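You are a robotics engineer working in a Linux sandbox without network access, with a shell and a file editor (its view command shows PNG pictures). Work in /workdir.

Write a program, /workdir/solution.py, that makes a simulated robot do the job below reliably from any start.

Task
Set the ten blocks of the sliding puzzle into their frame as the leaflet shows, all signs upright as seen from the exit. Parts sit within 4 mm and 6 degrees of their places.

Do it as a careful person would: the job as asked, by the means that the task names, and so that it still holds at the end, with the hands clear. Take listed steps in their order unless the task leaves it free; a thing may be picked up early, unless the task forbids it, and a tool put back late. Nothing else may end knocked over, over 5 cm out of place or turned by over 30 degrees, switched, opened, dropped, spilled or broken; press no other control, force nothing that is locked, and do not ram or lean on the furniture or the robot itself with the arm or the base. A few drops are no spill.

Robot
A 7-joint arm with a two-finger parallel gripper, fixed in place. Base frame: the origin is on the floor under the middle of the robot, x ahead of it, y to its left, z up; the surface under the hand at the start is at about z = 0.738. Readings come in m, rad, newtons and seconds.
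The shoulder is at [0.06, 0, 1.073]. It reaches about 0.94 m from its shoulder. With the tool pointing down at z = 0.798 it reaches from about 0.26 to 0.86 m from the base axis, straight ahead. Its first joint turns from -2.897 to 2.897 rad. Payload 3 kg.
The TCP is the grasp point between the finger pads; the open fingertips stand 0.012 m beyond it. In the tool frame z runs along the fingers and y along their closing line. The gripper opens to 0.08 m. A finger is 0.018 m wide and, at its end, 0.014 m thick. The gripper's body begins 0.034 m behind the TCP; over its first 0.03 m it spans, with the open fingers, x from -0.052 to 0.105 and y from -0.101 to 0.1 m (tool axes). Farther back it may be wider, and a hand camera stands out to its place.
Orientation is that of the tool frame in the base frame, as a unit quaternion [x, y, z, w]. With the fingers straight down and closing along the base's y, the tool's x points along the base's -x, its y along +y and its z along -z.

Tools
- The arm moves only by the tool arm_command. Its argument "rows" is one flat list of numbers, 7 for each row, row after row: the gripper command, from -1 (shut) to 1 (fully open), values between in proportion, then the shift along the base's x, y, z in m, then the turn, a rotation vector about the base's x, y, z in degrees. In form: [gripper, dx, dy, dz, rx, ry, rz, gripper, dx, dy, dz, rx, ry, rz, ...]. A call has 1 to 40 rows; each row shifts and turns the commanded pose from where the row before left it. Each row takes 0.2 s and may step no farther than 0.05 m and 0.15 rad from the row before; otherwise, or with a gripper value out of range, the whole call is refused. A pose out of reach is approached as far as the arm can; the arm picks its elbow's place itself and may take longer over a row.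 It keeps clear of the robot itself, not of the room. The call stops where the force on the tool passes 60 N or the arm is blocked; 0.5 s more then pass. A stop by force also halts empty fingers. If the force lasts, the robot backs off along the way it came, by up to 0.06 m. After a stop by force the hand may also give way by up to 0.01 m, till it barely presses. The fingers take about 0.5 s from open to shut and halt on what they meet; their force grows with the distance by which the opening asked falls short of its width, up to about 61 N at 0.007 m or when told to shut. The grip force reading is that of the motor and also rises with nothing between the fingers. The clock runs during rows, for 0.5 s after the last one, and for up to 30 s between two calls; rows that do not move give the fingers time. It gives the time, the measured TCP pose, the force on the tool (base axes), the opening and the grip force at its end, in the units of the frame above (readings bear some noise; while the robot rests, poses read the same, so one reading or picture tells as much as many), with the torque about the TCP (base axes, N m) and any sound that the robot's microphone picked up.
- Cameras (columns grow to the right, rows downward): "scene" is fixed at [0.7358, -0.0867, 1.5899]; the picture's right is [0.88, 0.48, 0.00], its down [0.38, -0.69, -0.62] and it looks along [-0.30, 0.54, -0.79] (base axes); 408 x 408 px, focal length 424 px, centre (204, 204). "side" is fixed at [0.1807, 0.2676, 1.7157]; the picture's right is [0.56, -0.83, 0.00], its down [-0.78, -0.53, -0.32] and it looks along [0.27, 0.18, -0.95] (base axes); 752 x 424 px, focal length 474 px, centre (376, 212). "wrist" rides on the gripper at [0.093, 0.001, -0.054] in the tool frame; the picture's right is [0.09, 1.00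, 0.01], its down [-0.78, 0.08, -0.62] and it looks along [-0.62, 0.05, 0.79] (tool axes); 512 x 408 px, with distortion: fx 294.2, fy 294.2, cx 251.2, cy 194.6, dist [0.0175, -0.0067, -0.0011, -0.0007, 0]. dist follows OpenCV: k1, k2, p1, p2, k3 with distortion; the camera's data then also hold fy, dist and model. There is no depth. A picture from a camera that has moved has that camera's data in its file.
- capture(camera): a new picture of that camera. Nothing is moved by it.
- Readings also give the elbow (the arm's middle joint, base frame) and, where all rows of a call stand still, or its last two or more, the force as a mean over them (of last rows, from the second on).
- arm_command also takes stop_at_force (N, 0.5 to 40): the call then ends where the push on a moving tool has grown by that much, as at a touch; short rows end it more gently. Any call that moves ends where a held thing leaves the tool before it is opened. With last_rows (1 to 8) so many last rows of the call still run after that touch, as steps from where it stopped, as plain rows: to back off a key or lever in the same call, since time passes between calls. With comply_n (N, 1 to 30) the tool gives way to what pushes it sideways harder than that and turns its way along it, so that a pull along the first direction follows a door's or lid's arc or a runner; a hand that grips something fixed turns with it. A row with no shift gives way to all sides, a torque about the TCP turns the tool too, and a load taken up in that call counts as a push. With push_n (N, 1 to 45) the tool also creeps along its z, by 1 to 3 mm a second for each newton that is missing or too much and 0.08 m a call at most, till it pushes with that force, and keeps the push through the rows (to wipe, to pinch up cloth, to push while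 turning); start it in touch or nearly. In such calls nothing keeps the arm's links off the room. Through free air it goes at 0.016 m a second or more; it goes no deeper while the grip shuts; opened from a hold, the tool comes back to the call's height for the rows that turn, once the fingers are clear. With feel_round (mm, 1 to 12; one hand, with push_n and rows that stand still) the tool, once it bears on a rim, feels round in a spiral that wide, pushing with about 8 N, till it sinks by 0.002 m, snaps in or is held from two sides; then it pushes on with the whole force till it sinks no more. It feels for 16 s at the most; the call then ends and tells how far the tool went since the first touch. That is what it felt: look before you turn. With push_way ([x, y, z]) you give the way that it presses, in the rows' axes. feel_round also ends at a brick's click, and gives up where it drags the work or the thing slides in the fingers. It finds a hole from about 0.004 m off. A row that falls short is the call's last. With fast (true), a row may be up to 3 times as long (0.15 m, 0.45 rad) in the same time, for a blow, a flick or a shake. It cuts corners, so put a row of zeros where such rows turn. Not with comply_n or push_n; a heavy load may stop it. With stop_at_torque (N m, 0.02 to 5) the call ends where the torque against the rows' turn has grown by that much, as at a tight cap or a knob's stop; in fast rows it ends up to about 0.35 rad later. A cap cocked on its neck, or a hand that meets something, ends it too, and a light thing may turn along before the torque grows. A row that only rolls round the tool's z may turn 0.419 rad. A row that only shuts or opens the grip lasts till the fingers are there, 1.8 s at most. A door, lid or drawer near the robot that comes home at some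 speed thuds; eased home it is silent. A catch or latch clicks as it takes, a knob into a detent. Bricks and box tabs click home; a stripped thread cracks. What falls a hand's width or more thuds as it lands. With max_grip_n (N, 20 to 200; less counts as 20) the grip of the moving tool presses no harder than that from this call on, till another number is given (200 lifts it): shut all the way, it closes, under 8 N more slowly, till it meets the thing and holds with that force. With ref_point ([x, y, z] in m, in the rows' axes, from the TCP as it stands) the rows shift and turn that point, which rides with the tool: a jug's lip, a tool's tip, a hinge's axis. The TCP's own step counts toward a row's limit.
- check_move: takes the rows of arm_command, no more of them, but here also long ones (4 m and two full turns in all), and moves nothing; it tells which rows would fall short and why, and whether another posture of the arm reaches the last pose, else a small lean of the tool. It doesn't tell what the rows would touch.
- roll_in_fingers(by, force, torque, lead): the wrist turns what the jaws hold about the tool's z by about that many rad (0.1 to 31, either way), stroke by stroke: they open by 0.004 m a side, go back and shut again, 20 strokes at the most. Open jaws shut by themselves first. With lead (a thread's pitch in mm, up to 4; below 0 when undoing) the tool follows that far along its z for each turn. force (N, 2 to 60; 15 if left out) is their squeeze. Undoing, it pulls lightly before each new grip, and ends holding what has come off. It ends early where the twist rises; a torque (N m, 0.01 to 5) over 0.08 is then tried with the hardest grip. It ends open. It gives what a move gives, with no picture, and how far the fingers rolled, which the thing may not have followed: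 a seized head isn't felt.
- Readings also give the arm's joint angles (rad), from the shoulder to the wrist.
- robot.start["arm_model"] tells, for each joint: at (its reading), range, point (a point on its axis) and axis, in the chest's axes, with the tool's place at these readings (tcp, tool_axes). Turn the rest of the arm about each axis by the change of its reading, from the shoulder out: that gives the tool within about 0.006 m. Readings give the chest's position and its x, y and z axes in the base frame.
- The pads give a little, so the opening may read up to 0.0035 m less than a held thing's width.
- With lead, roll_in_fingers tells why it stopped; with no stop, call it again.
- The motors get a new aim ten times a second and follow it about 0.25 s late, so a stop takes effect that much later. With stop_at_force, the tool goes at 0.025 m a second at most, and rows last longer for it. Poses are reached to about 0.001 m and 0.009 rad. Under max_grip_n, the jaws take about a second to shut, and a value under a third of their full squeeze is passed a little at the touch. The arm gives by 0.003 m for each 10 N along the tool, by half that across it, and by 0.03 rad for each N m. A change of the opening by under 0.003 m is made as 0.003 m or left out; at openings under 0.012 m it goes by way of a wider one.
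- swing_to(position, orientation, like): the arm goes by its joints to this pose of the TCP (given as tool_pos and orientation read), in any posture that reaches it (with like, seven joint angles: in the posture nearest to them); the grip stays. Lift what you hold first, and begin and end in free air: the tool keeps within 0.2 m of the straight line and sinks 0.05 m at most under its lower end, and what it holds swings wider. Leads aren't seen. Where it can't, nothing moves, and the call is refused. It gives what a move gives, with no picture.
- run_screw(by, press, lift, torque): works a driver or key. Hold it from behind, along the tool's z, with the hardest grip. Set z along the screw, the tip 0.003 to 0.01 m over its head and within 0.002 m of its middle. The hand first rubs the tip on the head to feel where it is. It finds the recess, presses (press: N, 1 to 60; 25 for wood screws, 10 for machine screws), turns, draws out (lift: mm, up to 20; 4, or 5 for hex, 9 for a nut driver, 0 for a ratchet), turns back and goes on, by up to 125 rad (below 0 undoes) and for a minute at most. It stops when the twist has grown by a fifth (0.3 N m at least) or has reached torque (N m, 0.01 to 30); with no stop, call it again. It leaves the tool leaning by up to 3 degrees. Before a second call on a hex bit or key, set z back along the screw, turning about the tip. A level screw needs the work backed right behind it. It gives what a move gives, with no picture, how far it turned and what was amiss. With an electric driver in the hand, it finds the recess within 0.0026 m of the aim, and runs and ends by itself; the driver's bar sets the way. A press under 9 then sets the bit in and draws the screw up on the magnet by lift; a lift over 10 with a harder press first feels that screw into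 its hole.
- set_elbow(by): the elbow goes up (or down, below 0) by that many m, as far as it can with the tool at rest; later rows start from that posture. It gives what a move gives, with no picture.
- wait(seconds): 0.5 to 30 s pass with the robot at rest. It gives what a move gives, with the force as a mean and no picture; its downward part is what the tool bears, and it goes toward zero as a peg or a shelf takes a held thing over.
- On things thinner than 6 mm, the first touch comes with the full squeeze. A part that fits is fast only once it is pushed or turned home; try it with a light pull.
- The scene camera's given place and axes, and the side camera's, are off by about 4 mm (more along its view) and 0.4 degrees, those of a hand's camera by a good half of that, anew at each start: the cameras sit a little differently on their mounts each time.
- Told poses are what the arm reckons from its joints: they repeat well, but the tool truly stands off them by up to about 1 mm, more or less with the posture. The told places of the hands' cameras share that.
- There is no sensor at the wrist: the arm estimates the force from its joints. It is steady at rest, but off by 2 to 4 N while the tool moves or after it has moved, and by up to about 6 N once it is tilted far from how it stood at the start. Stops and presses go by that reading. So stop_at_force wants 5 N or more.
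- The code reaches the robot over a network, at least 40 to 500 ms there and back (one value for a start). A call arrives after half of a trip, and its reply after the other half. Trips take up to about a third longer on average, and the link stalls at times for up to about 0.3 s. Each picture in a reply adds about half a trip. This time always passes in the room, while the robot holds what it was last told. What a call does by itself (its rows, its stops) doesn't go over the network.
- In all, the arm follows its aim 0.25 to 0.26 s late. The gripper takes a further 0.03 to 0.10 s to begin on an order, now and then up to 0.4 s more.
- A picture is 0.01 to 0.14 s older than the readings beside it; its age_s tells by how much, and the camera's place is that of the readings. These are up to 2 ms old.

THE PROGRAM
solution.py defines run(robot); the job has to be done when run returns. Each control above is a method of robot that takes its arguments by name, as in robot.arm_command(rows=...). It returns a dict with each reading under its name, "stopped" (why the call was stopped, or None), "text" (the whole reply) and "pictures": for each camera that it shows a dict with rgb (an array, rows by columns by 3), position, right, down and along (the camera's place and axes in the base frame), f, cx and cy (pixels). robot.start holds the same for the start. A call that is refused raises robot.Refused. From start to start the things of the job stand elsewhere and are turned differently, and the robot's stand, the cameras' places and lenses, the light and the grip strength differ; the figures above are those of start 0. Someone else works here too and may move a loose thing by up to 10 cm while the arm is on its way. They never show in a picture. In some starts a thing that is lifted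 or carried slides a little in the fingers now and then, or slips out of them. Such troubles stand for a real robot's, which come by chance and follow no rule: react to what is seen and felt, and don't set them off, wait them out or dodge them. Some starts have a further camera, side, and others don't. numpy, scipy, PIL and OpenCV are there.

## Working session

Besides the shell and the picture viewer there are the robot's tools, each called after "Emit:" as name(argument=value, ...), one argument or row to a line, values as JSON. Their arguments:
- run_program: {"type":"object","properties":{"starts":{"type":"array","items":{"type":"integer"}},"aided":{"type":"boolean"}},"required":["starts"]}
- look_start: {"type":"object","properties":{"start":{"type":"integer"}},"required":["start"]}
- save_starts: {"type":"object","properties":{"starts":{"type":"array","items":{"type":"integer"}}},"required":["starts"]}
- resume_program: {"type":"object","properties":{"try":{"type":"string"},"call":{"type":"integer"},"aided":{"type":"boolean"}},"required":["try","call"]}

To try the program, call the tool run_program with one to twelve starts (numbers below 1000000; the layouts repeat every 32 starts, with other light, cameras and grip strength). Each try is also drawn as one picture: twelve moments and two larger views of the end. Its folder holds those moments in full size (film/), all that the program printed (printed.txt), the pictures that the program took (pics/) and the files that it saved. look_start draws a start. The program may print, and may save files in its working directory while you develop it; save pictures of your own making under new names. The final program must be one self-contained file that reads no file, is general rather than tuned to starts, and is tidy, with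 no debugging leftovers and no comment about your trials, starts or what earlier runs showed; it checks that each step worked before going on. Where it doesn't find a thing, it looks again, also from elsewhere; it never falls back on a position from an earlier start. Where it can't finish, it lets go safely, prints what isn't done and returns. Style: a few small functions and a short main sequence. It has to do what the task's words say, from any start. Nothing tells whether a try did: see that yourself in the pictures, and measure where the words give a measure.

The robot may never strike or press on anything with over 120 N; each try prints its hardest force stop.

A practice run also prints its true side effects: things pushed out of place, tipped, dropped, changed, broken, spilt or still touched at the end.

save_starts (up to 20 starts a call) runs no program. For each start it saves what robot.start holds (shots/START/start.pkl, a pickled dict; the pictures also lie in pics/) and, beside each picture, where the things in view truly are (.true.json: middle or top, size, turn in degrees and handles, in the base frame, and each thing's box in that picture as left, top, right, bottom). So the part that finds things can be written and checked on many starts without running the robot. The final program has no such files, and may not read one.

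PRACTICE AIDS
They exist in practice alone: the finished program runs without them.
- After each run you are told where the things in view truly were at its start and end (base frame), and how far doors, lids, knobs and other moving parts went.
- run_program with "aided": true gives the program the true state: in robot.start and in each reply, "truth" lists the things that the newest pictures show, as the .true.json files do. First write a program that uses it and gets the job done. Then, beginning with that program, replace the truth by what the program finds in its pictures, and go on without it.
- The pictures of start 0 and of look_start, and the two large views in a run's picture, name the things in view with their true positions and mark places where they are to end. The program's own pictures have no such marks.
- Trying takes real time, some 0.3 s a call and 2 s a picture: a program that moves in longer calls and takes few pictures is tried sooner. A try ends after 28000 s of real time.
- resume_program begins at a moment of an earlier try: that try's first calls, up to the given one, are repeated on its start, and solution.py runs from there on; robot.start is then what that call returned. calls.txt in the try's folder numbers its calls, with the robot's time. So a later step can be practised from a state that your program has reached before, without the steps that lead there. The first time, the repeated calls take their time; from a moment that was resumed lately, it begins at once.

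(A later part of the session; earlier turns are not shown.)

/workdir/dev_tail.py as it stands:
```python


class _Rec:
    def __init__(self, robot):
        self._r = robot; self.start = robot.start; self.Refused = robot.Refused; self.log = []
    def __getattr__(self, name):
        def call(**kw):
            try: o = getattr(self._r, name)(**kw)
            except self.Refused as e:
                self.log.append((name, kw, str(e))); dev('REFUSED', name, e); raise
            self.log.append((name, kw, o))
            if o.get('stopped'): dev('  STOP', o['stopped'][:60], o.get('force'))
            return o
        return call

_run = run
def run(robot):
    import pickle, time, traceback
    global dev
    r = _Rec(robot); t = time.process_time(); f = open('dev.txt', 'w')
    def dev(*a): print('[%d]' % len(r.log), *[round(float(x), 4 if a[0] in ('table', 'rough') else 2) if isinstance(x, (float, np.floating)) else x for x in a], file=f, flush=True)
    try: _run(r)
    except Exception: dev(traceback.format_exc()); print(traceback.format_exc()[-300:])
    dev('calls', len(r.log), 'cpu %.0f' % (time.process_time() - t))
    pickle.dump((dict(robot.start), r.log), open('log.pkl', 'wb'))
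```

```bash
cd /workdir && ls && wc -l src/*.py && cat mk.sh && cat src/a_base.py src/b_vision.py
```

```text
build.py
cache.py
cal.pkl
chk.py
collect1.py
dev_tail.py
draw.py
ed.py
fitglyph.py
geo.py
glyphs.pkl
glyphs0.pkl
mk.sh
offl.py
pics
rd.py
replay.py
room.pkl
runs
sheet.py
shots
show.py
sol.py
solution.py
src
start0
stress_tail.py
t_16.py
t_bias.py
t_cal.py
t_dist.py
t_frame.py
t_lag.py
t_lag2.py
t_marks.py
t_notice.py
t_rec.py
t_rec2.py
t_room.py
t_room2.py
t_trk.py
tr.py
v
  248 src/a_base.py
  441 src/b_vision.py
  124 src/c_room.py
  116 src/d_arm.py
  252 src/e_scene.py
  252 src/f_plan.py
  185 src/g_act.py
  287 src/h_main.py
 1905 total
cd /workdir && python3 build.py && cat sol.py dev_tail.py > solution.py && python3 -c "import solution"
"""Set the ten blocks of a sliding puzzle into their frame, as its leaflet shows.

The wrist camera finds the frame and the blocks by their outlines and signs. Each block is taken with a
grip that suits both where it lies and where it goes, measured in the fingers, eased in between its
neighbours and checked. Lengths are in metres and angles in radians, unless a name or comment says otherwise.
"""

import contextlib
import copy
import functools
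import itertools
from dataclasses import dataclass, replace

import cv2
import numpy as np
from scipy import ndimage
from scipy.optimize import least_squares, minimize
from scipy.spatial import Delaunay
from scipy.spatial.transform import Rotation

def dev(*a): pass  #DEV
MM = 0.001
DEG = np.pi / 180

# The puzzle at scale 1. Seen from the exit, x runs to the right and y away; a sign's top is at +y.
PITCH = 29 * MM
FLOOR = 10 * MM
RIM = 18 * MM
RAIL = 12 * MM
BLOCK_HEIGHT = 20 * MM
BEVEL = 1.0 * MM
HALF = {
    "frame": np.array([70.5, 85.0, 9.0]) * MM,
    "red": np.array([28.7, 28.7, 10.0]) * MM,
    "green": np.array([28.7, 14.2, 10.0]) * MM,
    "blue": np.array([14.2, 28.7, 10.0]) * MM,
    "yellow": np.array([14.2, 14.2, 10.0]) * MM,
}
LABEL = np.array([(0, -79, 9), (32, 6, 0.1)]) * MM
COUNT = {"red": 1, "green": 1, "blue": 4, "yellow": 4}

# The leaflet's places in the order of its steps: kind of block, then x and y in cells from the frame's middle.
SLOTS = [
    ("red", 0, 1.5),
    ("green", 0, 0),
    ("blue", -1.5, 1.5), ("blue", 1.5, 1.5),
    ("blue", -1.5, -0.5), ("blue", 1.5, -0.5),
    ("yellow", -0.5, -1), ("yellow", 0.5, -1),
    ("yellow", -1.5, -2), ("yellow", 1.5, -2),
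]

#SIGNS#

# Typical colours, relative to the grey of the room.
COLOURS = {
    "grey": (1.0, 1.0, 1.0), "red": (1.1, 0.40, 0.38), "green": (0.47, 0.8, 0.54), "blue": (0.47, 0.70, 1.1),
    "yellow": (1.35, 1.04, 0.42), "floor": (1.25, 1.0, 0.69), "frame": (0.6, 0.39, 0.32), "dish": (0.27, 0.53, 0.6),
}

# The leaflet's sheet, and its pictures as ellipses: middle and half sizes in mm, then brightness.
LEAFLET = np.array([0.41, 0.295])
LEAFLET_LEAN = 30 * DEG
LEAFLET_PICTURES = [
    (-85, 279, 108, 9, 0.65), (-146, 213, 37, 21, 0.35), (-49, 208, 45, 26, 0.5), (49, 208, 48, 27, 0.5),
    (147, 212, 33, 23, 0.55), (-146, 127, 38, 23, 0.5), (-46, 123, 47, 31, 0.55), (49, 127, 38, 22, 0.55),
    (-97, 49, 50, 28, 0.25), (99, 46, 30, 37, 0.3),
]
DISH_HEIGHT = 22 * MM
GLASS_RADIUS = 26 * MM
GLASS_HEIGHT = 56 * MM
GLASS_MATCH = 0.38

# The robot. The hand's boxes (middle, half sizes) are in the tool frame, the forearm's corners in the wrist's.
SHOULDER = np.array([0.06, 0.0, 1.073])
ROUGH_TABLE = 0.738
STRETCH = (0.27, 0.709)
WRIST_MIDDLE = 45 * DEG
WRIST_RANGE = 162 * DEG
WIDEST = 0.08
GRIP_FORCE = 30
HAND = [((0, 0, -0.047), (0.022, 0.103, 0.014)), ((0, 0, -0.08), (0.032, 0.103, 0.022)),
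        ((-0.036, 0, -0.068), (0.017, 0.025, 0.03)), ((0, -0.022, -0.13), (0.042, 0.066, 0.028)),
        ((0, 0, -0.225), (0.042, 0.042, 0.07))]
FOREARM = ((-0.04, 0.12), (-0.06, 0.125), (-0.05, 0.05))

# How the work is done.
UP = np.array([0.0, 0.0, 1.0])
CARRY = 45 * MM
DANGLE = 20 * MM
GRIP_DEPTHS = np.array([15, 10.5, 6]) * MM
RELEASE = 7 * MM
FRAME_LEEWAY = 40 * MM
HOPELESS = 100
GOOD_SIGN = 0.78
SNUG = (2.2 * MM, 3 * DEG)
PLACED = (3.4 * MM, 5 * DEG)
NEARLY = (14 * MM, 23 * DEG)


class Mishap(Exception):
    """A step did not go as planned; the scene has to be looked at anew."""


# ---------------------------------------------------------------- geometry

def pose(position=(0, 0, 0), turn=(0, 0, 0)):
    """The 4 x 4 matrix of a position and a rotation vector."""
    matrix = np.eye(4)
    matrix[:3, :3] = cv2.Rodrigues(np.array(turn, float))[0]
    matrix[:3, 3] = position
    return matrix


def level_pose(x, y, z, yaw):
    return pose((x, y, z), (0, 0, yaw))


def shifted(matrix, shift):
    return pose(shift) @ matrix


def apply(matrix, points):
    return np.asarray(points) @ matrix[:3, :3].T + matrix[:3, 3]


def unapply(matrix, points):
    return (np.asarray(points) - matrix[:3, 3]) @ matrix[:3, :3]


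def yaw_of(matrix):
    return np.arctan2(matrix[1, 0] - matrix[0, 1], matrix[0, 0] + matrix[1, 1])


def turn_between(start, end):
    """The rotation vector, in base axes, from one pose to another."""
    return Rotation.from_matrix(end[:3, :3] @ start[:3, :3].T).as_rotvec()


def wrap(angle):
    return (angle + np.pi) % (2 * np.pi) - np.pi


def norm(vectors):
    return np.linalg.norm(vectors, axis=-1)


def unit(vectors):
    return vectors / (norm(vectors)[..., None] + 1e-12)


def lattice(*axes):
    """All combinations of the given coordinates, one to a row."""
    return np.stack(np.meshgrid(*axes, indexing="ij"), -1).reshape(-1, len(axes)).astype(float)


def box_corners(box):
    return apply(box[0], lattice((-1, 1), (-1, 1), (-1, 1)) * box[1])


def surface_points(boxes, spacing):
    points = []
    for matrix, half in boxes:
        filled = lattice(*(np.linspace(-1, 1, int(2 * size / spacing) + 2) for size in half))
        points.append(apply(matrix, filled[np.abs(filled).max(1) == 1] * half))
    return np.concatenate(points)


def box_distance(box, points):
    """Signed distance from points to a box, given as (pose, half sizes)."""
    over = np.abs(unapply(box[0], points)) - box[1]
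    return norm(np.maximum(over, 0)) + np.minimum(over.max(-1), 0)


def drum_distance(drum, points):
    """Signed distance from points to an upright cylinder, given as (x, y, radius, top)."""
    over = np.stack([norm(points[..., :2] - drum[:2]) - drum[2], points[..., 2] - drum[3]], -1)
    return norm(np.maximum(over, 0)) + np.minimum(over.max(-1), 0)


def screened(eye, points, boxes, margin):
    """Which points have one of the boxes between them and the eye."""
    hidden = np.zeros(len(points), bool)
    for matrix, half in boxes:
        origin = unapply(matrix, eye)
        way = unapply(matrix, points) - origin + 1e-12
        near, far = (-half - margin - origin) / way, (half + margin - origin) / way
        enter, leave = np.minimum(near, far).max(1), np.maximum(near, far).min(1)
        hidden |= (enter < leave) & (enter < 1) & (leave > 0)
    return hidden


@dataclass(eq=False)
class Body:
    """The frame or a block, with the pose of its middle and how well it matched the pictures."""
    kind: str
    pose: np.ndarray
    scale: float = 1.0
    sure: bool = False
    outline_match: float = 0.0
    sign_match: float = 0.0
    spread: float = 1.0

    @property
    def name(self):
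        return self.kind if self.kind == "frame" else f"{self.kind} block"

    @property
    def centre(self):
        return self.pose[:3, 3]

    @property
    def box(self):
        return self.pose, HALF[self.kind] * self.scale

    @property
    def level(self):
        return self.pose[2, 2] > np.cos(3 * DEG)

    def world(self, points):
        return apply(self.pose, np.asarray(points) * self.scale)

    def local(self, points):
        return unapply(self.pose, points) / self.scale

    def changed(self, change):
        """A copy that is shifted and turned in its own axes and rescaled by the seven numbers."""
        return replace(self, pose=self.pose @ pose(change[:3], change[3:6]), scale=self.scale * (1 + change[6]))

    def solids(self):
        """The boxes that the body is made of."""
        if self.kind != "frame":
            return [self.box]
        x, y, z = HALF["frame"]
        parts = [((0, 0, FLOOR / 2 - z), (x, y, FLOOR / 2))]
        for side in (-1, 1):
            parts.append(((side * (x - RAIL / 2), 0, 0), (RAIL / 2, y, z)))
            parts.append(((0, side * (y - RAIL / 2), 0), (x, RAIL / 2, z)))
        return [(self.pose @ pose(np.multiply(at, self.scale)), np.multiply(half, self.scale)) for at, half in parts]


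def finger_boxes(opening):
    """The two fingers in the tool frame: a tip and a thicker shank each."""
    boxes = []
    for side in (-1, 1):
        boxes.append((pose((0, side * (opening / 2 + 0.007), 0.003)), np.array([0.009, 0.007, 0.009])))
        boxes.append((pose((0, side * (opening / 2 + 0.014), -0.022)), np.array([0.0105, 0.013, 0.016])))
    return boxes


# ---------------------------------------------------------------- pictures

def grey_of(rgb):
    """The colour that the grey room has in a picture."""
    pixels = cv2.blur(rgb.astype(np.float32), (5, 5)).reshape(-1, 3)
    pixels = pixels[(np.ptp(pixels, axis=1) < 0.3 * pixels.max(1)) & (pixels.max(1) > 35)]
    if len(pixels) == 0:
        return np.full(3, 100.0, np.float32)
    return np.median(pixels / pixels.mean(1, keepdims=True), 0) * np.median(pixels.mean(1))


def tint(colours):
    """Colour without its brightness; it fades towards grey in the dark."""
    colours = np.asarray(colours, np.float32)
    mean = colours.mean(-1, keepdims=True)
    return (colours - mean) / (mean + 0.05)


def camera_pose(picture):
    axes = np.array([picture["right"], picture["down"], picture["along"]]).T
    return pose(picture["position"], Rotation.from_matrix(axes).as_rotvec())


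class View:
    """A white-balanced picture with its camera and the boxes of the hand that hide part of it."""

    def __init__(self, picture, grey, colours, mount=np.eye(4), hand=()):
        self.rgb = picture["rgb"].astype(np.float32) / np.float32(grey)
        self.bright = self.rgb.mean(-1)
        self.colours, self.hand = colours, list(hand)
        self.told = camera_pose(picture)
        self.pose = self.told @ mount
        self.focal = np.array([picture["f"], picture.get("fy", picture["f"])])
        self.middle = np.array([picture["cx"], picture["cy"]]) - 0.5
        self.dist = np.array(picture.get("dist", np.zeros(5)), float)
        self.size = np.array(self.bright.shape[::-1])

    @property
    def eye(self):
        return self.pose[:3, 3]

    def pixel_size(self, point):
        return max(unapply(self.pose, point)[2], 0.02) / self.focal[0]

    def distort(self, flat):
        k1, k2, p1, p2, k3 = self.dist
        x, y = flat[..., 0], flat[..., 1]
        r2 = np.minimum(x * x + y * y, 2.0)
        gain = 1 + r2 * (k1 + r2 * (k2 + r2 * k3))
        return np.stack([x * gain + 2 * p1 * x * y + p2 * (r2 + 2 * x * x),
                         y * gain + 2 * p2 * x * y + p1 * (r2 + 2 * y * y)], -1)

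    def project(self, points, camera=None):
        local = unapply(self.pose if camera is None else camera, points)
        flat = np.clip(local[..., :2] / np.maximum(local[..., 2:], 1e-4), -5, 5)
        return self.distort(flat) * self.focal + self.middle

    def rays(self, pixels):
        seen = (np.asarray(pixels, float) - self.middle) / self.focal
        flat = seen
        for _ in range(3):
            flat = flat + seen - self.distort(flat)
        return np.concatenate([flat, np.ones_like(flat[..., :1])], -1) @ self.pose[:3, :3].T

    def on_plane(self, pixels, point, normal=(0, 0, 1)):
        rays = self.rays(pixels)
        return self.eye + rays * (np.dot(np.subtract(point, self.eye), normal) / (rays @ normal + 1e-12))[..., None]

    def inside(self, pixels, border=2):
        return ((pixels >= border) & (pixels <= self.size - 1 - border)).all(-1)

    def shows(self, points, boxes=(), margin=1.5 * MM):
        """Which points are in the picture and hidden neither by the hand nor by the boxes."""
        return self.inside(self.project(points), 4) & ~screened(self.eye, points, [*self.hand, *boxes], margin)

    def outline_mask(self, boxes):
        mask = np.zeros(self.bright.shape, np.uint8)
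        for box in boxes:
            points = surface_points([box], 0.02)
            points = points[unit(unapply(self.pose, points))[:, 2] > 0.55]
            if len(points):
                cv2.fillConvexPoly(mask, cv2.convexHull(np.rint(self.project(points)).astype(np.int32)), 1)
        return mask > 0

    def labels(self):
        """For each pixel, the index of the colour that explains it best in some light or shade."""
        smooth = cv2.GaussianBlur(self.rgb, (0, 0), 0.8)
        misses = []
        for name, colour in self.colours.items():
            colour = np.float32(colour)
            shade = np.clip(smooth @ colour / (colour @ colour), *((0, 9) if name == "grey" else (0.25, 1.7)))
            misses.append(((smooth - shade[..., None] * colour) ** 2).sum(-1))
        return np.argmin(misses, 0)

    def soft(self):
        return cv2.GaussianBlur(self.bright, (0, 0), 1.5)

    def own(self):
        return np.float32(ndimage.binary_dilation(self.outline_mask(self.hand), iterations=6))

    def masks(self):
        labels = self.labels()
        return {name: np.float32(labels == index) for index, name in enumerate(self.colours)}


def sample(image, pixels, outside=0.0):
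    """Interpolate an image at an array of pixel positions of any shape."""
    flat = np.float32(pixels).reshape(-1, 2)
    padded = np.concatenate([flat, np.zeros((512 - len(flat) % 512, 2), np.float32)]).reshape(-1, 512, 2)
    values = cv2.remap(image, padded, None, cv2.INTER_LINEAR, borderValue=(outside,) * 3)
    return values.reshape(-1, *image.shape[2:])[:len(flat)].reshape(*np.shape(pixels)[:-1], *image.shape[2:])


def square_grid(reach, step):
    """A square of points round the origin of a plane; the first index runs along x."""
    count = int(round(reach / step))
    line = np.arange(-count, count + 1) * step
    return lattice(line, line, [0]).reshape(len(line), len(line), 3)


def sum_within(running, pixels):
    """The sum of an image over the convex hull of some pixels, given the running sums along its rows."""
    hull = cv2.convexHull(np.float32(pixels))[:, 0]
    sides = np.roll(hull, -1, 0) - hull
    points = hull + np.arange(0.5, 20)[:, None, None] / 20 * sides
    return sample(running, np.clip(points, 0, np.array(running.shape[::-1]) - 1)).mean(0) @ sides[:, 1]


def correlations(image, pattern, mask):
    scores = cv2.matchTemplate(image, pattern, cv2.TM_CCOEFF_NORMED, mask=np.float32(mask))
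    return np.nan_to_num(scores, posinf=0, neginf=0)


def peak_of(scores):
    return np.unravel_index(np.argmax(scores), scores.shape)


# ---------------------------------------------------------------- measuring a body

@dataclass
< truncated lines 447-471 >
....sign(normal @ side)
                reach = along * (half[axis] - 2 * MM)
                edges.append((corner + BEVEL * normal - reach, corner + BEVEL * normal + reach, normal))
    return edges


def edge_stations(view, body, boxes):
    """Points along the body's visible edges, with their pixels and outward normals in the picture."""
    rows = [np.zeros((0, 9))]
    for start, end, normal in box_outline(HALF[body.kind], body.local(view.eye)):
        count = int(np.clip(norm(np.subtract(*view.project(body.world([start, end])))) / 4, 2, 60))
        rows.append(np.c_[np.linspace(start, end, count), np.tile([*unit(end - start), *normal], (count, 1))])
    rows = np.concatenate(rows)
    points, alongs, outs = np.split(rows[view.shows(body.world(rows[:, :3]), boxes)], 3, axis=1)
    pixels = view.project(body.world(points))
    normals = unit(view.project(body.world(points + MM * alongs)) - pixels)[:, ::-1] * (1, -1)
    outward = ((view.project(body.world(points + MM * outs)) - pixels) * normals).sum(-1)
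    return points, pixels, normals * np.sign(outward)[:, None]


def edge_offsets(profiles, offsets, colour, reach):
    """Where along each colour profile the given colour ends, and how distinct that step is."""
    unlike = np.minimum(norm(tint(profiles) - tint(colour)), 0.7)
    blur = 2 * max(1.0, reach / 6)
    steps = ndimage.gaussian_filter1d(unlike, blur, axis=1, order=1, mode="nearest") * blur * 2.5
    rough = np.argmax(steps * (1 - 0.5 * (offsets / reach) ** 2) * (np.abs(offsets) <= reach), axis=1)
    rows = np.arange(len(profiles))[:, None]
    inner = profiles[rows, rough[:, None] - np.arange(3, 7)].mean(1)
    outer = unit(profiles[rows, rough[:, None] + np.arange(3, 7)].mean(1))
    # Across the background's colour, the shadows on it have no say in where the edge is.
    across = unit(inner - (inner * outer).sum(-1, keepdims=True) * outer)
    slope = -ndimage.gaussian_filter1d((profiles * across[:, None]).sum(-1), 1.0, axis=1, order=1)
    near = rough[:, None] + np.arange(-4, 5)
    shares = np.maximum(slope[rows, near], 0) ** 3 + 1e-15
    return (shares * offsets[near]).sum(1) / shares.sum(1), steps[rows[:, 0], rough]


def edge_marks(view, body, boxes, reach):
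    """Look for the body's outline within a distance of where it is expected."""
    points, pixels, normals = edge_stations(view, body, boxes)
    reach = float(np.clip(reach / view.pixel_size(body.centre), 2, 24))
    offsets = np.arange(-int(2 * reach) - 8, int(2 * reach) + 9) / 2
    lines = pixels[:, None] + offsets[:, None] * normals[:, None]
    aside = normals[:, None, ::-1] * (1, -1)
    profiles = np.mean([sample(view.rgb, np.clip(lines + k * aside, 0, view.size - 1)) for k in range(-2, 3)], 0)
    found, strength = edge_offsets(profiles, offsets, view.colours[body.kind], reach)
    return Marks(view, points, pixels + found[:, None] * normals, normals, np.clip((strength - 0.04) / 0.08, 0, 1))


@functools.cache
def sign_image(kind):
    """The sign's ink, ten pixels to the millimetre, the first index along y."""
    width, strokes = SIGNS[kind]
    image = np.zeros((2404, 2404), np.uint8)
    for stroke in strokes.split("|"):
        points = np.array([point.split(",") for point in stroke.split()], float)
        cv2.polylines(image, [np.rint(points * 40 + 1201.5).astype(np.int32)], False, 255, round(width * 40))
    image = cv2.resize(np.float32(image) / 255, (601, 601), interpolation=cv2.INTER_AREA)
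    return -image if kind == "yellow" else image


@functools.cache
def blurred_sign(kind, tenths):
    return cv2.GaussianBlur(sign_image(kind), (0, 0), max(tenths, 1))


def sign_at(kind, points, blur):
    """How much brighter than the block's paint its sign is at points of its top."""
    return sample(blurred_sign(kind, min(round(blur * 1e4), 20)), points[..., :2] * 1e4 + 300)


def sign_reach(kind):
    return (22 if kind == "red" else 11.5) * MM


def sign_patch(view, block, boxes):
    """The pixels round a block's sign, its points there, which of them show it, and the ink to expect; or None."""
    top, up = block.world((0, 0, BLOCK_HEIGHT / 2)), block.pose[:3, 2]
    area = block.world(lattice((-1, 0, 1), (-1, 0, 1), [0]) * sign_reach(block.kind) + (0, 0, BLOCK_HEIGHT / 2))
    if unit(view.eye - top) @ up < 0.25 or view.shows(area, boxes, 0).mean() < 0.7:
        return None
    corners = view.project(area)
    low = np.maximum(corners.min(0), 0).astype(int)
    high = np.minimum(corners.max(0) + 1, view.size).astype(int)
    pixels = np.stack(np.meshgrid(np.arange(low[0], high[0]), np.arange(low[1], high[1])), -1)
    spots = view.on_plane(pixels, top, up)
    points = block.local(spots)
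    used = (np.abs(points[..., :2]) < sign_reach(block.kind)).all(-1)
    used &= view.shows(spots.reshape(-1, 3), boxes, 0.5 * MM).reshape(used.shape)
    if used.sum() < 60 or min(used.shape) < 5:
        return None
    return pixels, points, used, cv2.GaussianBlur(sign_at(block.kind, points, view.pixel_size(top) / 2), (0, 0), 0.6)


def without_shading(values, pixels):
    """What is left of values at some pixels once a smooth change of the light is taken out."""
    x, y = ((pixels - pixels.mean(0)) / np.ptp(pixels)).T
    terms = np.polynomial.polynomial.polyvander2d(x, y, (2, 2))
    return values - terms @ np.linalg.lstsq(terms, values, rcond=None)[0]


def sign_marks(view, block, boxes, reach):
    """Match the block's sign near where it is expected. Gives marks and the correlation, or None if unseen."""
    patch = sign_patch(view, block, boxes)
    if patch is None:
        return None
    pixels, points, used, ink = patch
    pad, (left, top) = int(np.clip(reach / view.pixel_size(block.centre), 1, 20)), pixels[0, 0]
    window = np.pad(view.bright, pad, "edge")[top:, left:][:ink.shape[0] + 2 * pad, :ink.shape[1] + 2 * pad]
    pixels = pixels[used] + peak_of(correlations(window, ink, used))[::-1] - pad
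    seen, expected = without_shading(sample(view.bright, pixels), pixels), without_shading(ink[used], pixels)
    match, contrast = unit(seen) @ unit(expected), max(seen @ expected / (expected @ expected + 1e-9), 0.02)
    slopes = np.stack(np.gradient(ink)[::-1], -1)[used]
    steep = norm(slopes) > 0.35 * norm(slopes).max()
    slide = np.clip((expected - seen / contrast)[steep] / norm(slopes[steep]), -1.5, 1.5)
    normals, weights = unit(slopes[steep]), norm(slopes[steep]) ** 2
    weights *= min(len(weights) / 2, 80) / (weights.sum() + 1e-9) * (match > 0.5)
    return Marks(view, points[used][steep], pixels[steep] + slide[:, None] * normals, normals, weights), match


def best_change(body, marks, freedom, change, softness):
    """Robust least squares for the change of a body, which is expected to be within `freedom`."""
    free = np.flatnonzero(freedom)
    weights = np.concatenate([mark.weights for mark in marks])

    def misses(trial):
        moved = body.changed(trial)
        return np.concatenate([mark.misses(moved) for mark in marks])

    start = misses(change)
    slopes = np.array([(misses(change + 1e-5 * np.eye(7)[index]) - start) / 1e-5 for index in free]).T
    prior, step = np.diag(freedom[free] ** -2.0), np.zeros(len(free))
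    for width in np.geomspace(3 * softness, softness, 6):
        trust = weights / (1 + ((start + slopes @ step) / width) ** 2) ** 2
        normal = slopes.T @ (trust[:, None] * slopes) + prior
        step = np.linalg.solve(normal, -slopes.T @ (trust * start) - prior @ change[free])
    return change + np.eye(7)[free].T @ step, np.sqrt(np.linalg.eigvalsh(np.linalg.inv(normal)[:2, :2]).max())


def freedom(shift=0.01, height=0.0, lean=0.0, yaw=0.2, scale=0.0):
    return np.array([shift, shift, height, lean, lean, yaw, scale])


def fit(body, views, free, boxes=(), reaches=(4, 2, 1, 1)):
    """Refine a body's pose in the views, searching within the given reaches (mm) in turn."""
    change, moved = np.zeros(7), body
    for reach in reaches:
        edges = [edge_marks(view, moved, boxes, reach * MM) for view in views]
        signs = [sign_marks(view, moved, boxes, reach * MM) for view in views if body.kind != "frame"]
        signs = [sign for sign in signs if sign]
        softness = max(1.5, 0.6 * reach * MM / min(view.pixel_size(body.centre) for view in views))
        change, spread = best_change(body, edges + [sign[0] for sign in signs], free, change, softness)
        moved = body.changed(change)
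    hits = np.concatenate([(np.abs(mark.misses(moved)) < 1.5) & (mark.weights > 0) for mark in edges])
    sign_match = max((sign[1] for sign in signs), default=0.0)
    return replace(moved, outline_match=hits.sum() / max(len(hits), 8), sign_match=sign_match, spread=spread)


def sightings_of(body, views, boxes, reaches):
    """The body's marks in those views that show it about where it is thought to be."""
    marks = []
    for view in views:
        if len(edge_stations(view, body, boxes)[0]) < 10 or view.pixel_size(body.centre) > 1.5 * MM:
            continue
        seen = fit(body, [view], freedom(height=0.003, lean=0.003), boxes, reaches)
        if seen.outline_match > 0.6 and (body.kind == "frame" or seen.sign_match > 0.8):
            sign = body.kind != "frame" and sign_marks(view, seen, boxes, MM)
            mark = sign[0] if sign else edge_marks(view, seen, boxes, MM)
            weights = mark.weights * (np.abs(mark.misses(seen)) < 1.5)
            marks.append(replace(mark, weights=weights * (8 if sign else 20) / (weights.sum() + 10)))
    return marks


def calibrate_mount(sightings, table, scale, doubt):
    """Solve for the camera's true place on its bracket, with the table, the scale and the bodies that it saw."""
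    units = np.r_[[2.5 * MM] * 3, [0.25 * DEG] * 3, doubt, 0.1, np.tile([0.02, 0.02, 0.1], len(sightings))]

    def unpack(numbers):
        numbers = numbers * units
        size = scale + numbers[7]
        bodies = [replace(body, scale=size, pose=level_pose(*(body.centre[:2] + change[:2]),
                                                            table + numbers[6] + size * HALF[body.kind][2],
                                                            yaw_of(body.pose) + change[2]))
                  for body, change in zip(sightings, numbers[8:].reshape(-1, 3))]
        return pose(numbers[:3], numbers[3:6]), bodies

    def residuals(numbers):
        mount, bodies = unpack(numbers)
        return np.concatenate([numbers, *(np.sqrt(mark.weights) * mark.misses(body, mark.view.told @ mount)
                                          for body, marks in zip(bodies, sightings.values()) for mark in marks)])

    return unpack(least_squares(residuals, np.zeros(len(units)), method="lm", ftol=1e-4).x)


# ---------------------------------------------------------------- finding things

def frame_pattern(grid, yaw):
    """Weights over a grid for the frame's rails, for the inside, and for a band round the outside."""
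    over = (np.abs(unapply(level_pose(0, 0, 0, yaw), grid))[..., :2] - HALF["frame"][:2]).max(-1)
    zones = (over < 0) & (over > -RAIL), over < -RAIL - 8 * MM, (over > 10 * MM) & (over < 22 * MM)
    return [np.float32(zone / zone.sum()) for zone in zones]


def search_frame(view, middle, reach, table, scale):
    """The likeliest place of the frame near a point, with its exit at either end, and a score up to 1."""
    step = 3 * MM * scale
    ground = square_grid(reach + 0.12, step) + (*middle[:2], table + 0.9 * RIM * scale)
    pixels = view.project(ground)
    wood = sample(view.masks["frame"], pixels)
    filling = sample(view.masks["floor"] + 0.8 * sum(view.masks[kind] for kind in COUNT), pixels)
    best = (-1.0, None, None)
    for yaw in np.arange(0, np.pi, 5 * DEG):
        rails, inside, outside = frame_pattern(square_grid(0.135, 3 * MM), yaw)
        rim = cv2.filter2D(wood, -1, rails - inside - outside / 2, borderType=cv2.BORDER_CONSTANT)
        core = cv2.filter2D(filling, -1, inside - outside / 2, borderType=cv2.BORDER_CONSTANT)
        scores = np.sqrt(np.maximum(rim, 0) * np.maximum(core, 0)) * (norm(ground[..., :2] - middle[:2]) < reach)
        if scores.max() > best[0]:
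            best = (scores.max(), ground[peak_of(scores)], yaw)
    score, (x, y, _), yaw = best
    return Body("frame", level_pose(x, y, table + scale * RIM / 2, yaw), scale), score


def exit_evidence(view, frame, boxes):
    """Above 0 if the bright label is at the end of the frame that is taken for its exit, below 0 if opposite."""
    evidence = 0.0
    for end in (-1, 1):
        spots = [frame.world(lattice(np.r_[xs, -xs] * MM, [end * (HALF["frame"][1] - RAIL / 2)], [RIM / 2]))
                 for xs in (np.arange(14, 26), np.arange(36, 56))]
        label, rail = [sample(view.bright, view.project(points[view.shows(points, boxes)])) for points in spots]
        if min(len(label), len(rail)) >= 8:
            evidence -= end * np.clip(np.median(label) / (np.median(rail) + 0.02) - 1.6, -0.6, 0.6)
    return evidence


def search_sign(view, kind, plane, reach, scale):
    """The block whose sign matches best near the origin of a plane."""
    step = sign_reach(kind) / 14
    ground = square_grid(sign_reach(kind) + reach, step)
    seen = sample(cv2.GaussianBlur(view.bright, (0, 0), max(0.3, 0.4 * step / view.pixel_size(plane[:3, 3]))),
                  view.project(apply(plane, ground * scale)))
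    grid = square_grid(sign_reach(kind), step)
    disc = norm(grid) < 1.08 * sign_reach(kind)
    blur = np.hypot(0.5 * step, 0.7 * view.pixel_size(plane[:3, 3]))
    best = (-1.0, None)
    for yaw in np.arange(0, 360, 8) * DEG:
        ink = sign_at(kind, unapply(level_pose(0, 0, 0, yaw), grid), blur)
        scores = correlations(seen, ink, disc)
        if scores.max() > best[0]:
            x, y, _ = ground[tuple(np.add(peak_of(scores), len(grid) // 2))] * scale
            best = (scores.max(), Body(kind, plane @ level_pose(x, y, -scale * BLOCK_HEIGHT / 2, yaw), scale))
    return best[1]


def colour_spots(view, kind, height, scale, known):
    """Points of a level plane that show a patch of a block's colour which the known boxes do not explain."""
    step = 2 * MM
    mask = view.masks[kind] * ~ndimage.binary_dilation(view.outline_mask(known), iterations=2)
    pixels = np.argwhere(ndimage.binary_opening(mask))[:, ::-1]
    spots = view.on_plane(pixels, (0, 0, height))
    spots = spots[(norm(spots - view.eye) < 0.6) & (view.rays(pixels)[:, 2] < 0)]
    if len(spots) == 0:
        return []
    lines = [np.arange(low - 0.03, high + 0.03, step) for low, high in zip(spots.min(0)[:2], spots.max(0)[:2])]
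    ground = lattice(*lines, [height]).reshape(len(lines[0]), -1, 3)
    radius = HALF[kind][:2].min() * scale
    patch = cv2.morphologyEx(sample(mask, view.project(ground)), cv2.MORPH_CLOSE, np.ones((7, 7)))
    cover = cv2.GaussianBlur(patch, (0, 0), 0.7 * radius / step)
    found = []
    while cover.max() > 0.33:
        found.append(ground[peak_of(cover)])
        cover[norm(ground - found[-1]) < 1.5 * radius] = 0
    return found
```

```bash
cd /workdir && cat src/c_room.py src/d_arm.py
```

```text
# ---------------------------------------------------------------- what else stands in the room

def leaflet_pose(x, y, yaw, lean, table):
    """The leaflet's axes: from the middle of its foot, x to the right, y up the sheet, z out of it."""
    return level_pose(x, y, table, yaw) @ pose(turn=(np.pi / 2 - lean, 0, 0))


@functools.cache
def leaflet_pattern(step):
    """Points on and round the leaflet, so many millimetres apart, and their brightness."""
    points = lattice(np.arange(-240, 241), np.arange(-20, 321), [0]).reshape(481, 341, 3)
    on_sheet = (np.abs(points[..., :2] * MM - (0, LEAFLET[1] / 2)) < LEAFLET / 2).all(-1)
    shades = np.where(on_sheet, 1.0, 0.62)
    for x, y, half_width, half_height, shade in LEAFLET_PICTURES:
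        shades[norm((points[..., :2] - (x, y)) / (half_width, half_height)) < 1] = shade
    return points[::step, ::step].reshape(-1, 3) * MM, cv2.blur(shades, (step, step))[::step, ::step].ravel()


def leaflet_match(views, points, shades):
    """Correlation of the leaflet's pattern with the views; `points` may hold many placings of the pattern."""
    total, weight = 0.0, 0.2
    for view in views:
        pixels = view.project(points)
        used = view.inside(pixels) & (sample(view.own, pixels) == 0)
        count = used.sum(-1, keepdims=True) + 1e-9
        seen, expected = [(values - (values * used).sum(-1, keepdims=True) / count) * used
                          for values in (sample(view.soft, pixels), shades)]
        share = np.maximum(used.mean(-1) - 0.2, 0) / 0.8
        total = total + share * (seen * expected).sum(-1) / (norm(seen) * norm(expected) + 1e-9)
        weight = weight + share
    return total / weight


def find_leaflet(views, middle, table):
    """The leaning leaflet as a box, and how well it matches."""
    places = lattice(np.arange(-0.7, 0.7, 0.025) + middle[0], np.arange(-0.7, 0.7, 0.025) + middle[1],
                     np.arange(-60, 61, 12) * DEG)
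    places = places[(norm(places[:, :2] - middle[:2]) < 0.7) & (norm(places[:, :2]) > 0.5)]
    places[:, 2] += np.arctan2(places[:, 1], places[:, 0]) - np.pi / 2
    points, shades = leaflet_pattern(24)
    scores = np.concatenate([
        leaflet_match(views, np.array([apply(leaflet_pose(*at, LEAFLET_LEAN, table), points) for at in some]), shades)
        for some in np.array_split(places, 30)])
    points, shades = leaflet_pattern(8)

    def mismatch(numbers):
        unusual = 0.1 * (numbers[3] - LEAFLET_LEAN) ** 2 + 0.5 * (numbers[4] - 1) ** 2
        return unusual - leaflet_match(views, apply(leaflet_pose(*numbers[:4], table), points * numbers[4]), shades)

    steps = np.r_[np.zeros((1, 5)), np.diag([0.015, 0.015, 0.08, 0.05, 0.03])]
    guesses = [np.r_[places[index], LEAFLET_LEAN, 1] for index in np.argsort(-scores)[:3]]
    best = min((minimize(mismatch, guess, method="Nelder-Mead", options={"initial_simplex": guess + steps})
                for guess in guesses), key=lambda result: result.fun)
    half = np.r_[LEAFLET / 2 * best.x[4], 0.04]
    return (leaflet_pose(*best.x[:4], table) @ pose((0, half[1], -half[2])), half), -best.fun


def leaflet_foot(leaflet):
    """Level axes on the table, from the middle of the leaflet's foot: x to the right, y away."""
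    return level_pose(*apply(leaflet[0], leaflet[1] * (0, -1, 1)), yaw_of(leaflet[0]))


def find_wall(views, leaflet, side):
    """The wall to one side of the leaflet as a box, from the dark crease along its foot, and a score up to 1."""
    origin = leaflet_foot(leaflet)
    lines = [origin @ level_pose(side * distance, -0.2, 0, turn)
             for distance, turn in lattice(np.arange(0.15, 0.8, 0.005), np.arange(-30, 31, 1.5) * DEG)]
    pattern = lattice((-0.025, 0, 0.025), np.linspace(-0.25, 0.25, 30), [0])
    points = np.array([apply(line, pattern) for line in lines]).reshape(len(lines), 3, -1, 3)
    total, weight = 0.0, 10.0
    for view in views:
        pixels = view.project(points)
        covered = np.maximum(view.own, view.outline_mask([leaflet]))
        used = (view.inside(pixels) & (sample(covered, pixels) == 0)).all(1)
        left, crease, right = sample(view.soft, pixels).transpose(1, 0, 2)
        depth = np.clip((np.minimum(left, right) / (crease + 1e-3) - 1) / 0.08, -0.3, 1)
        total = total + (depth * used * sample(view.masks["grey"], pixels[:, 1])).sum(-1)
        weight = weight + used.sum(-1)
    best = np.argmax(total / weight)
    return (lines[best] @ pose((side * 0.5, 0, 0)), np.array([0.505, 2.0, 2.0])), (total / weight)[best]


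def find_dish(views, middle, table):
    """The dish as a drum (x, y, radius, top), or None."""
    ground = square_grid(0.7, 4 * MM) + (*middle[:2], table + DISH_HEIGHT)
    total, weight = 0.0, 0.01
    for view in views:
        pixels = view.project(ground)
        used = view.inside(pixels) * (1 - sample(view.own, pixels))
        total = total + used * sample(view.masks["dish"] + view.masks["blue"] + view.masks["green"], pixels)
        weight = weight + used
    depth = ndimage.distance_transform_edt(ndimage.binary_fill_holes(total / weight > 0.5)) * 4 * MM
    return (*ground[peak_of(depth)][:2], depth.max() + 5 * MM, table + DISH_HEIGHT) if depth.max() > 0.055 else None


def ring_scores(view, ground, known):
    """Over a level grid: how clearly a thin dark ring as wide as a glass lies round each point."""
    pixels = view.project(ground)
    used = view.inside(pixels) & (sample(np.maximum(view.own, view.outline_mask(known)), pixels) == 0)
    image = np.log(sample(view.bright, np.clip(pixels, 0, view.size - 1)) + 0.1)
    xx, xy, yy = [ndimage.gaussian_filter(image, 1.1, order) for order in ((2, 0), (1, 1), (0, 2))]
    lines = (xx - yy + 2j * xy) * (xx + yy > 0) * used
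    lines /= np.abs(lines) + 0.01
    kernel = square_grid(0.03, norm(ground[0, 1] - ground[0, 0])) @ (1, 1j, 0)
    scores = []
    for radius in np.arange(21, 26.5) * MM:
        ring = np.exp(-((np.abs(kernel) - radius) / MM) ** 2)
        ring = ring / ring.sum() * np.exp(2j * np.angle(kernel))
        scores.append(sum(cv2.filter2D(np.float32(part(lines)), -1, part(ring)) for part in (np.real, np.imag)))
    return np.max(scores, 0)


def find_glasses(views, middle, table, known):
    """The glasses as drums (x, y, radius, top), from the dark rings of their rims."""
    ground = square_grid(0.5, 1.25 * MM) + (*middle[:2], table + GLASS_HEIGHT)
    scores = np.max([ring_scores(view, ground, known) for view in views], 0)
    glasses = []
    while scores.max() > GLASS_MATCH:
        spot = ground[peak_of(scores)]
        glasses.append((*spot[:2], GLASS_RADIUS + 3 * MM, table + GLASS_HEIGHT + 5 * MM))
        scores[norm(ground - spot) < 0.045] = 0
    return glasses


# ---------------------------------------------------------------- the arm

def tool_pose(position, yaw, tilt=0.0):
    """Fingers down, with the camera looking along the yaw. A tilt above 0 lowers the camera's side."""
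    return level_pose(*position, yaw) @ pose(turn=(0, np.pi - tilt, 0))


def bearing_of(point):
    return np.arctan2(point[1] - SHOULDER[1], point[0] - SHOULDER[0])


def posture_of(tool):
    """A tool pose as position, lean and yaw, the yaw counted the way round that the wrist can turn."""
    lean = unit(np.cross((0, 0, -1), tool[:3, 2])) * np.arccos(np.clip(-tool[2, 2], -1, 1))
    x, y = -(pose(turn=-lean) @ tool)[:2, 0]
    easiest = bearing_of(tool[:3, 3]) + WRIST_MIDDLE
    return np.r_[tool[:3, 3], lean[:2], easiest + wrap(np.arctan2(y, x) - easiest)]


def poses_between(start, end, step, turn):
    """Evenly spaced tool poses after the start, up to the end."""
    first, last = posture_of(start), posture_of(end)
    count = int(max(norm(last[:3] - first[:3]) / step, norm(last[3:] - first[3:]) / turn)) + 1
    return [pose(row[:3], (*row[3:5], 0)) @ tool_pose((0, 0, 0), row[5])
            for row in np.linspace(first, last, count + 1)[1:]]


def wrist_of(tool):
    """The pose of the arm's wrist: x towards the shoulder, z along the tool."""
    behind, along = apply(tool, (0, 0, -0.21)), tool[:3, 2]
    aside = unit(np.cross(along, SHOULDER - behind))
    back = np.cross(aside, along)
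    return np.r_[np.c_[back, aside, along, behind + 0.088 * back], [[0, 0, 0, 1]]]


def stretch_of(tool):
    return norm(wrist_of(tool)[:3, 3] - SHOULDER)


def in_reach(tool, spare=0.0):
    twist = posture_of(tool)[5] - bearing_of(tool[:3, 3]) - WRIST_MIDDLE
    return STRETCH[0] < stretch_of(tool) < STRETCH[1] and abs(twist) < WRIST_RANGE - spare


@functools.cache
def finger_points(opening):
    return surface_points(finger_boxes(opening), 0.01)


def rows_through(start, poses, opening):
    """Command rows. The robot takes shifts in tenths of a millimetre, so they join points on that grid."""
    rows = []
    for before, after in zip([start, *poses], poses):
        shift = after[:3, 3].round(4) - before[:3, 3].round(4)
        rows += [opening / WIDEST * 2 - 1, *shift, *turn_between(before, after) / DEG]
    return [float(number) for number in rows]


class Arm:
    """Moves the tool through poses, and keeps track of the pose and opening last asked for."""

    def __init__(self, robot):
        self.robot, self.reading = robot, robot.start
        self.aim, self.opening = self.tool, WIDEST
        self.camera = np.linalg.inv(self.tool) @ camera_pose(robot.start["pictures"]["wrist"])
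        lens = self.camera @ pose((0, 0, -0.013)), np.array([0.018, 0.018, 0.016])
        self.shell = np.r_[surface_points([*((pose(at), np.array(half)) for at, half in HAND), lens], 0.02),
                           np.linspace(lens[0][:3, 3], (0.03, 0, -0.08), 5)]

    @property
    def tool(self):
        return pose(self.reading["tool_pos"], Rotation.from_quat(self.reading["orientation"]).as_rotvec())

    @property
    def width(self):
        return self.reading["gripper_width"]

    def bulk(self, tool):
        """Points on the hand, its camera and the wrist, without the fingers."""
        return np.r_[apply(tool, self.shell), apply(wrist_of(tool), lattice(*FOREARM))]

    def can_follow(self, poses):
        steps = [step for pair in zip([self.aim, *poses], poses) for step in poses_between(*pair, 0.3, 0.7)]
        try:
            return "would fall short" not in self.robot.check_move(rows=rows_through(self.aim, steps, self.opening))
        except self.robot.Refused:
            return False

    def follow(self, poses, step=0.03, **options):
        """Move through the poses in rows of the given length. Tells whether the tool got there."""
        steps = [at for pair in zip([self.aim, *poses], poses) for at in poses_between(*pair, step, 0.11)]
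        for first in range(0, len(steps), 40):
            some = steps[first:first + 40]
            try:
                self.reading = self.robot.arm_command(rows=rows_through(self.aim, some, self.opening), **options)
            except self.robot.Refused as refusal:
                raise Mishap(f"a move was refused ({refusal})") from refusal
            short = norm((self.tool - some[-1])[:3, 3]) > 3 * MM or norm(turn_between(self.tool, some[-1])) > 0.03
            if self.reading["stopped"] or short:
                self.aim = self.tool
                return False
            self.aim = some[-1]
        if not options:
            drift = pose(0.2 * (self.tool - self.aim)[:3, 3] + self.aim[:3, 3], 0.2 * turn_between(self.aim, self.tool))
            self.aim = drift @ shifted(self.aim, -self.aim[:3, 3])
        return True

    def feel(self, poses, step=2 * MM, force=8):
        """Move gently, and stop at a touch."""
        return self.follow(poses, step, stop_at_force=force)

    def set_fingers(self, opening):
        self.opening = min(opening, WIDEST)
        self.follow([self.aim], max_grip_n=GRIP_FORCE)
```

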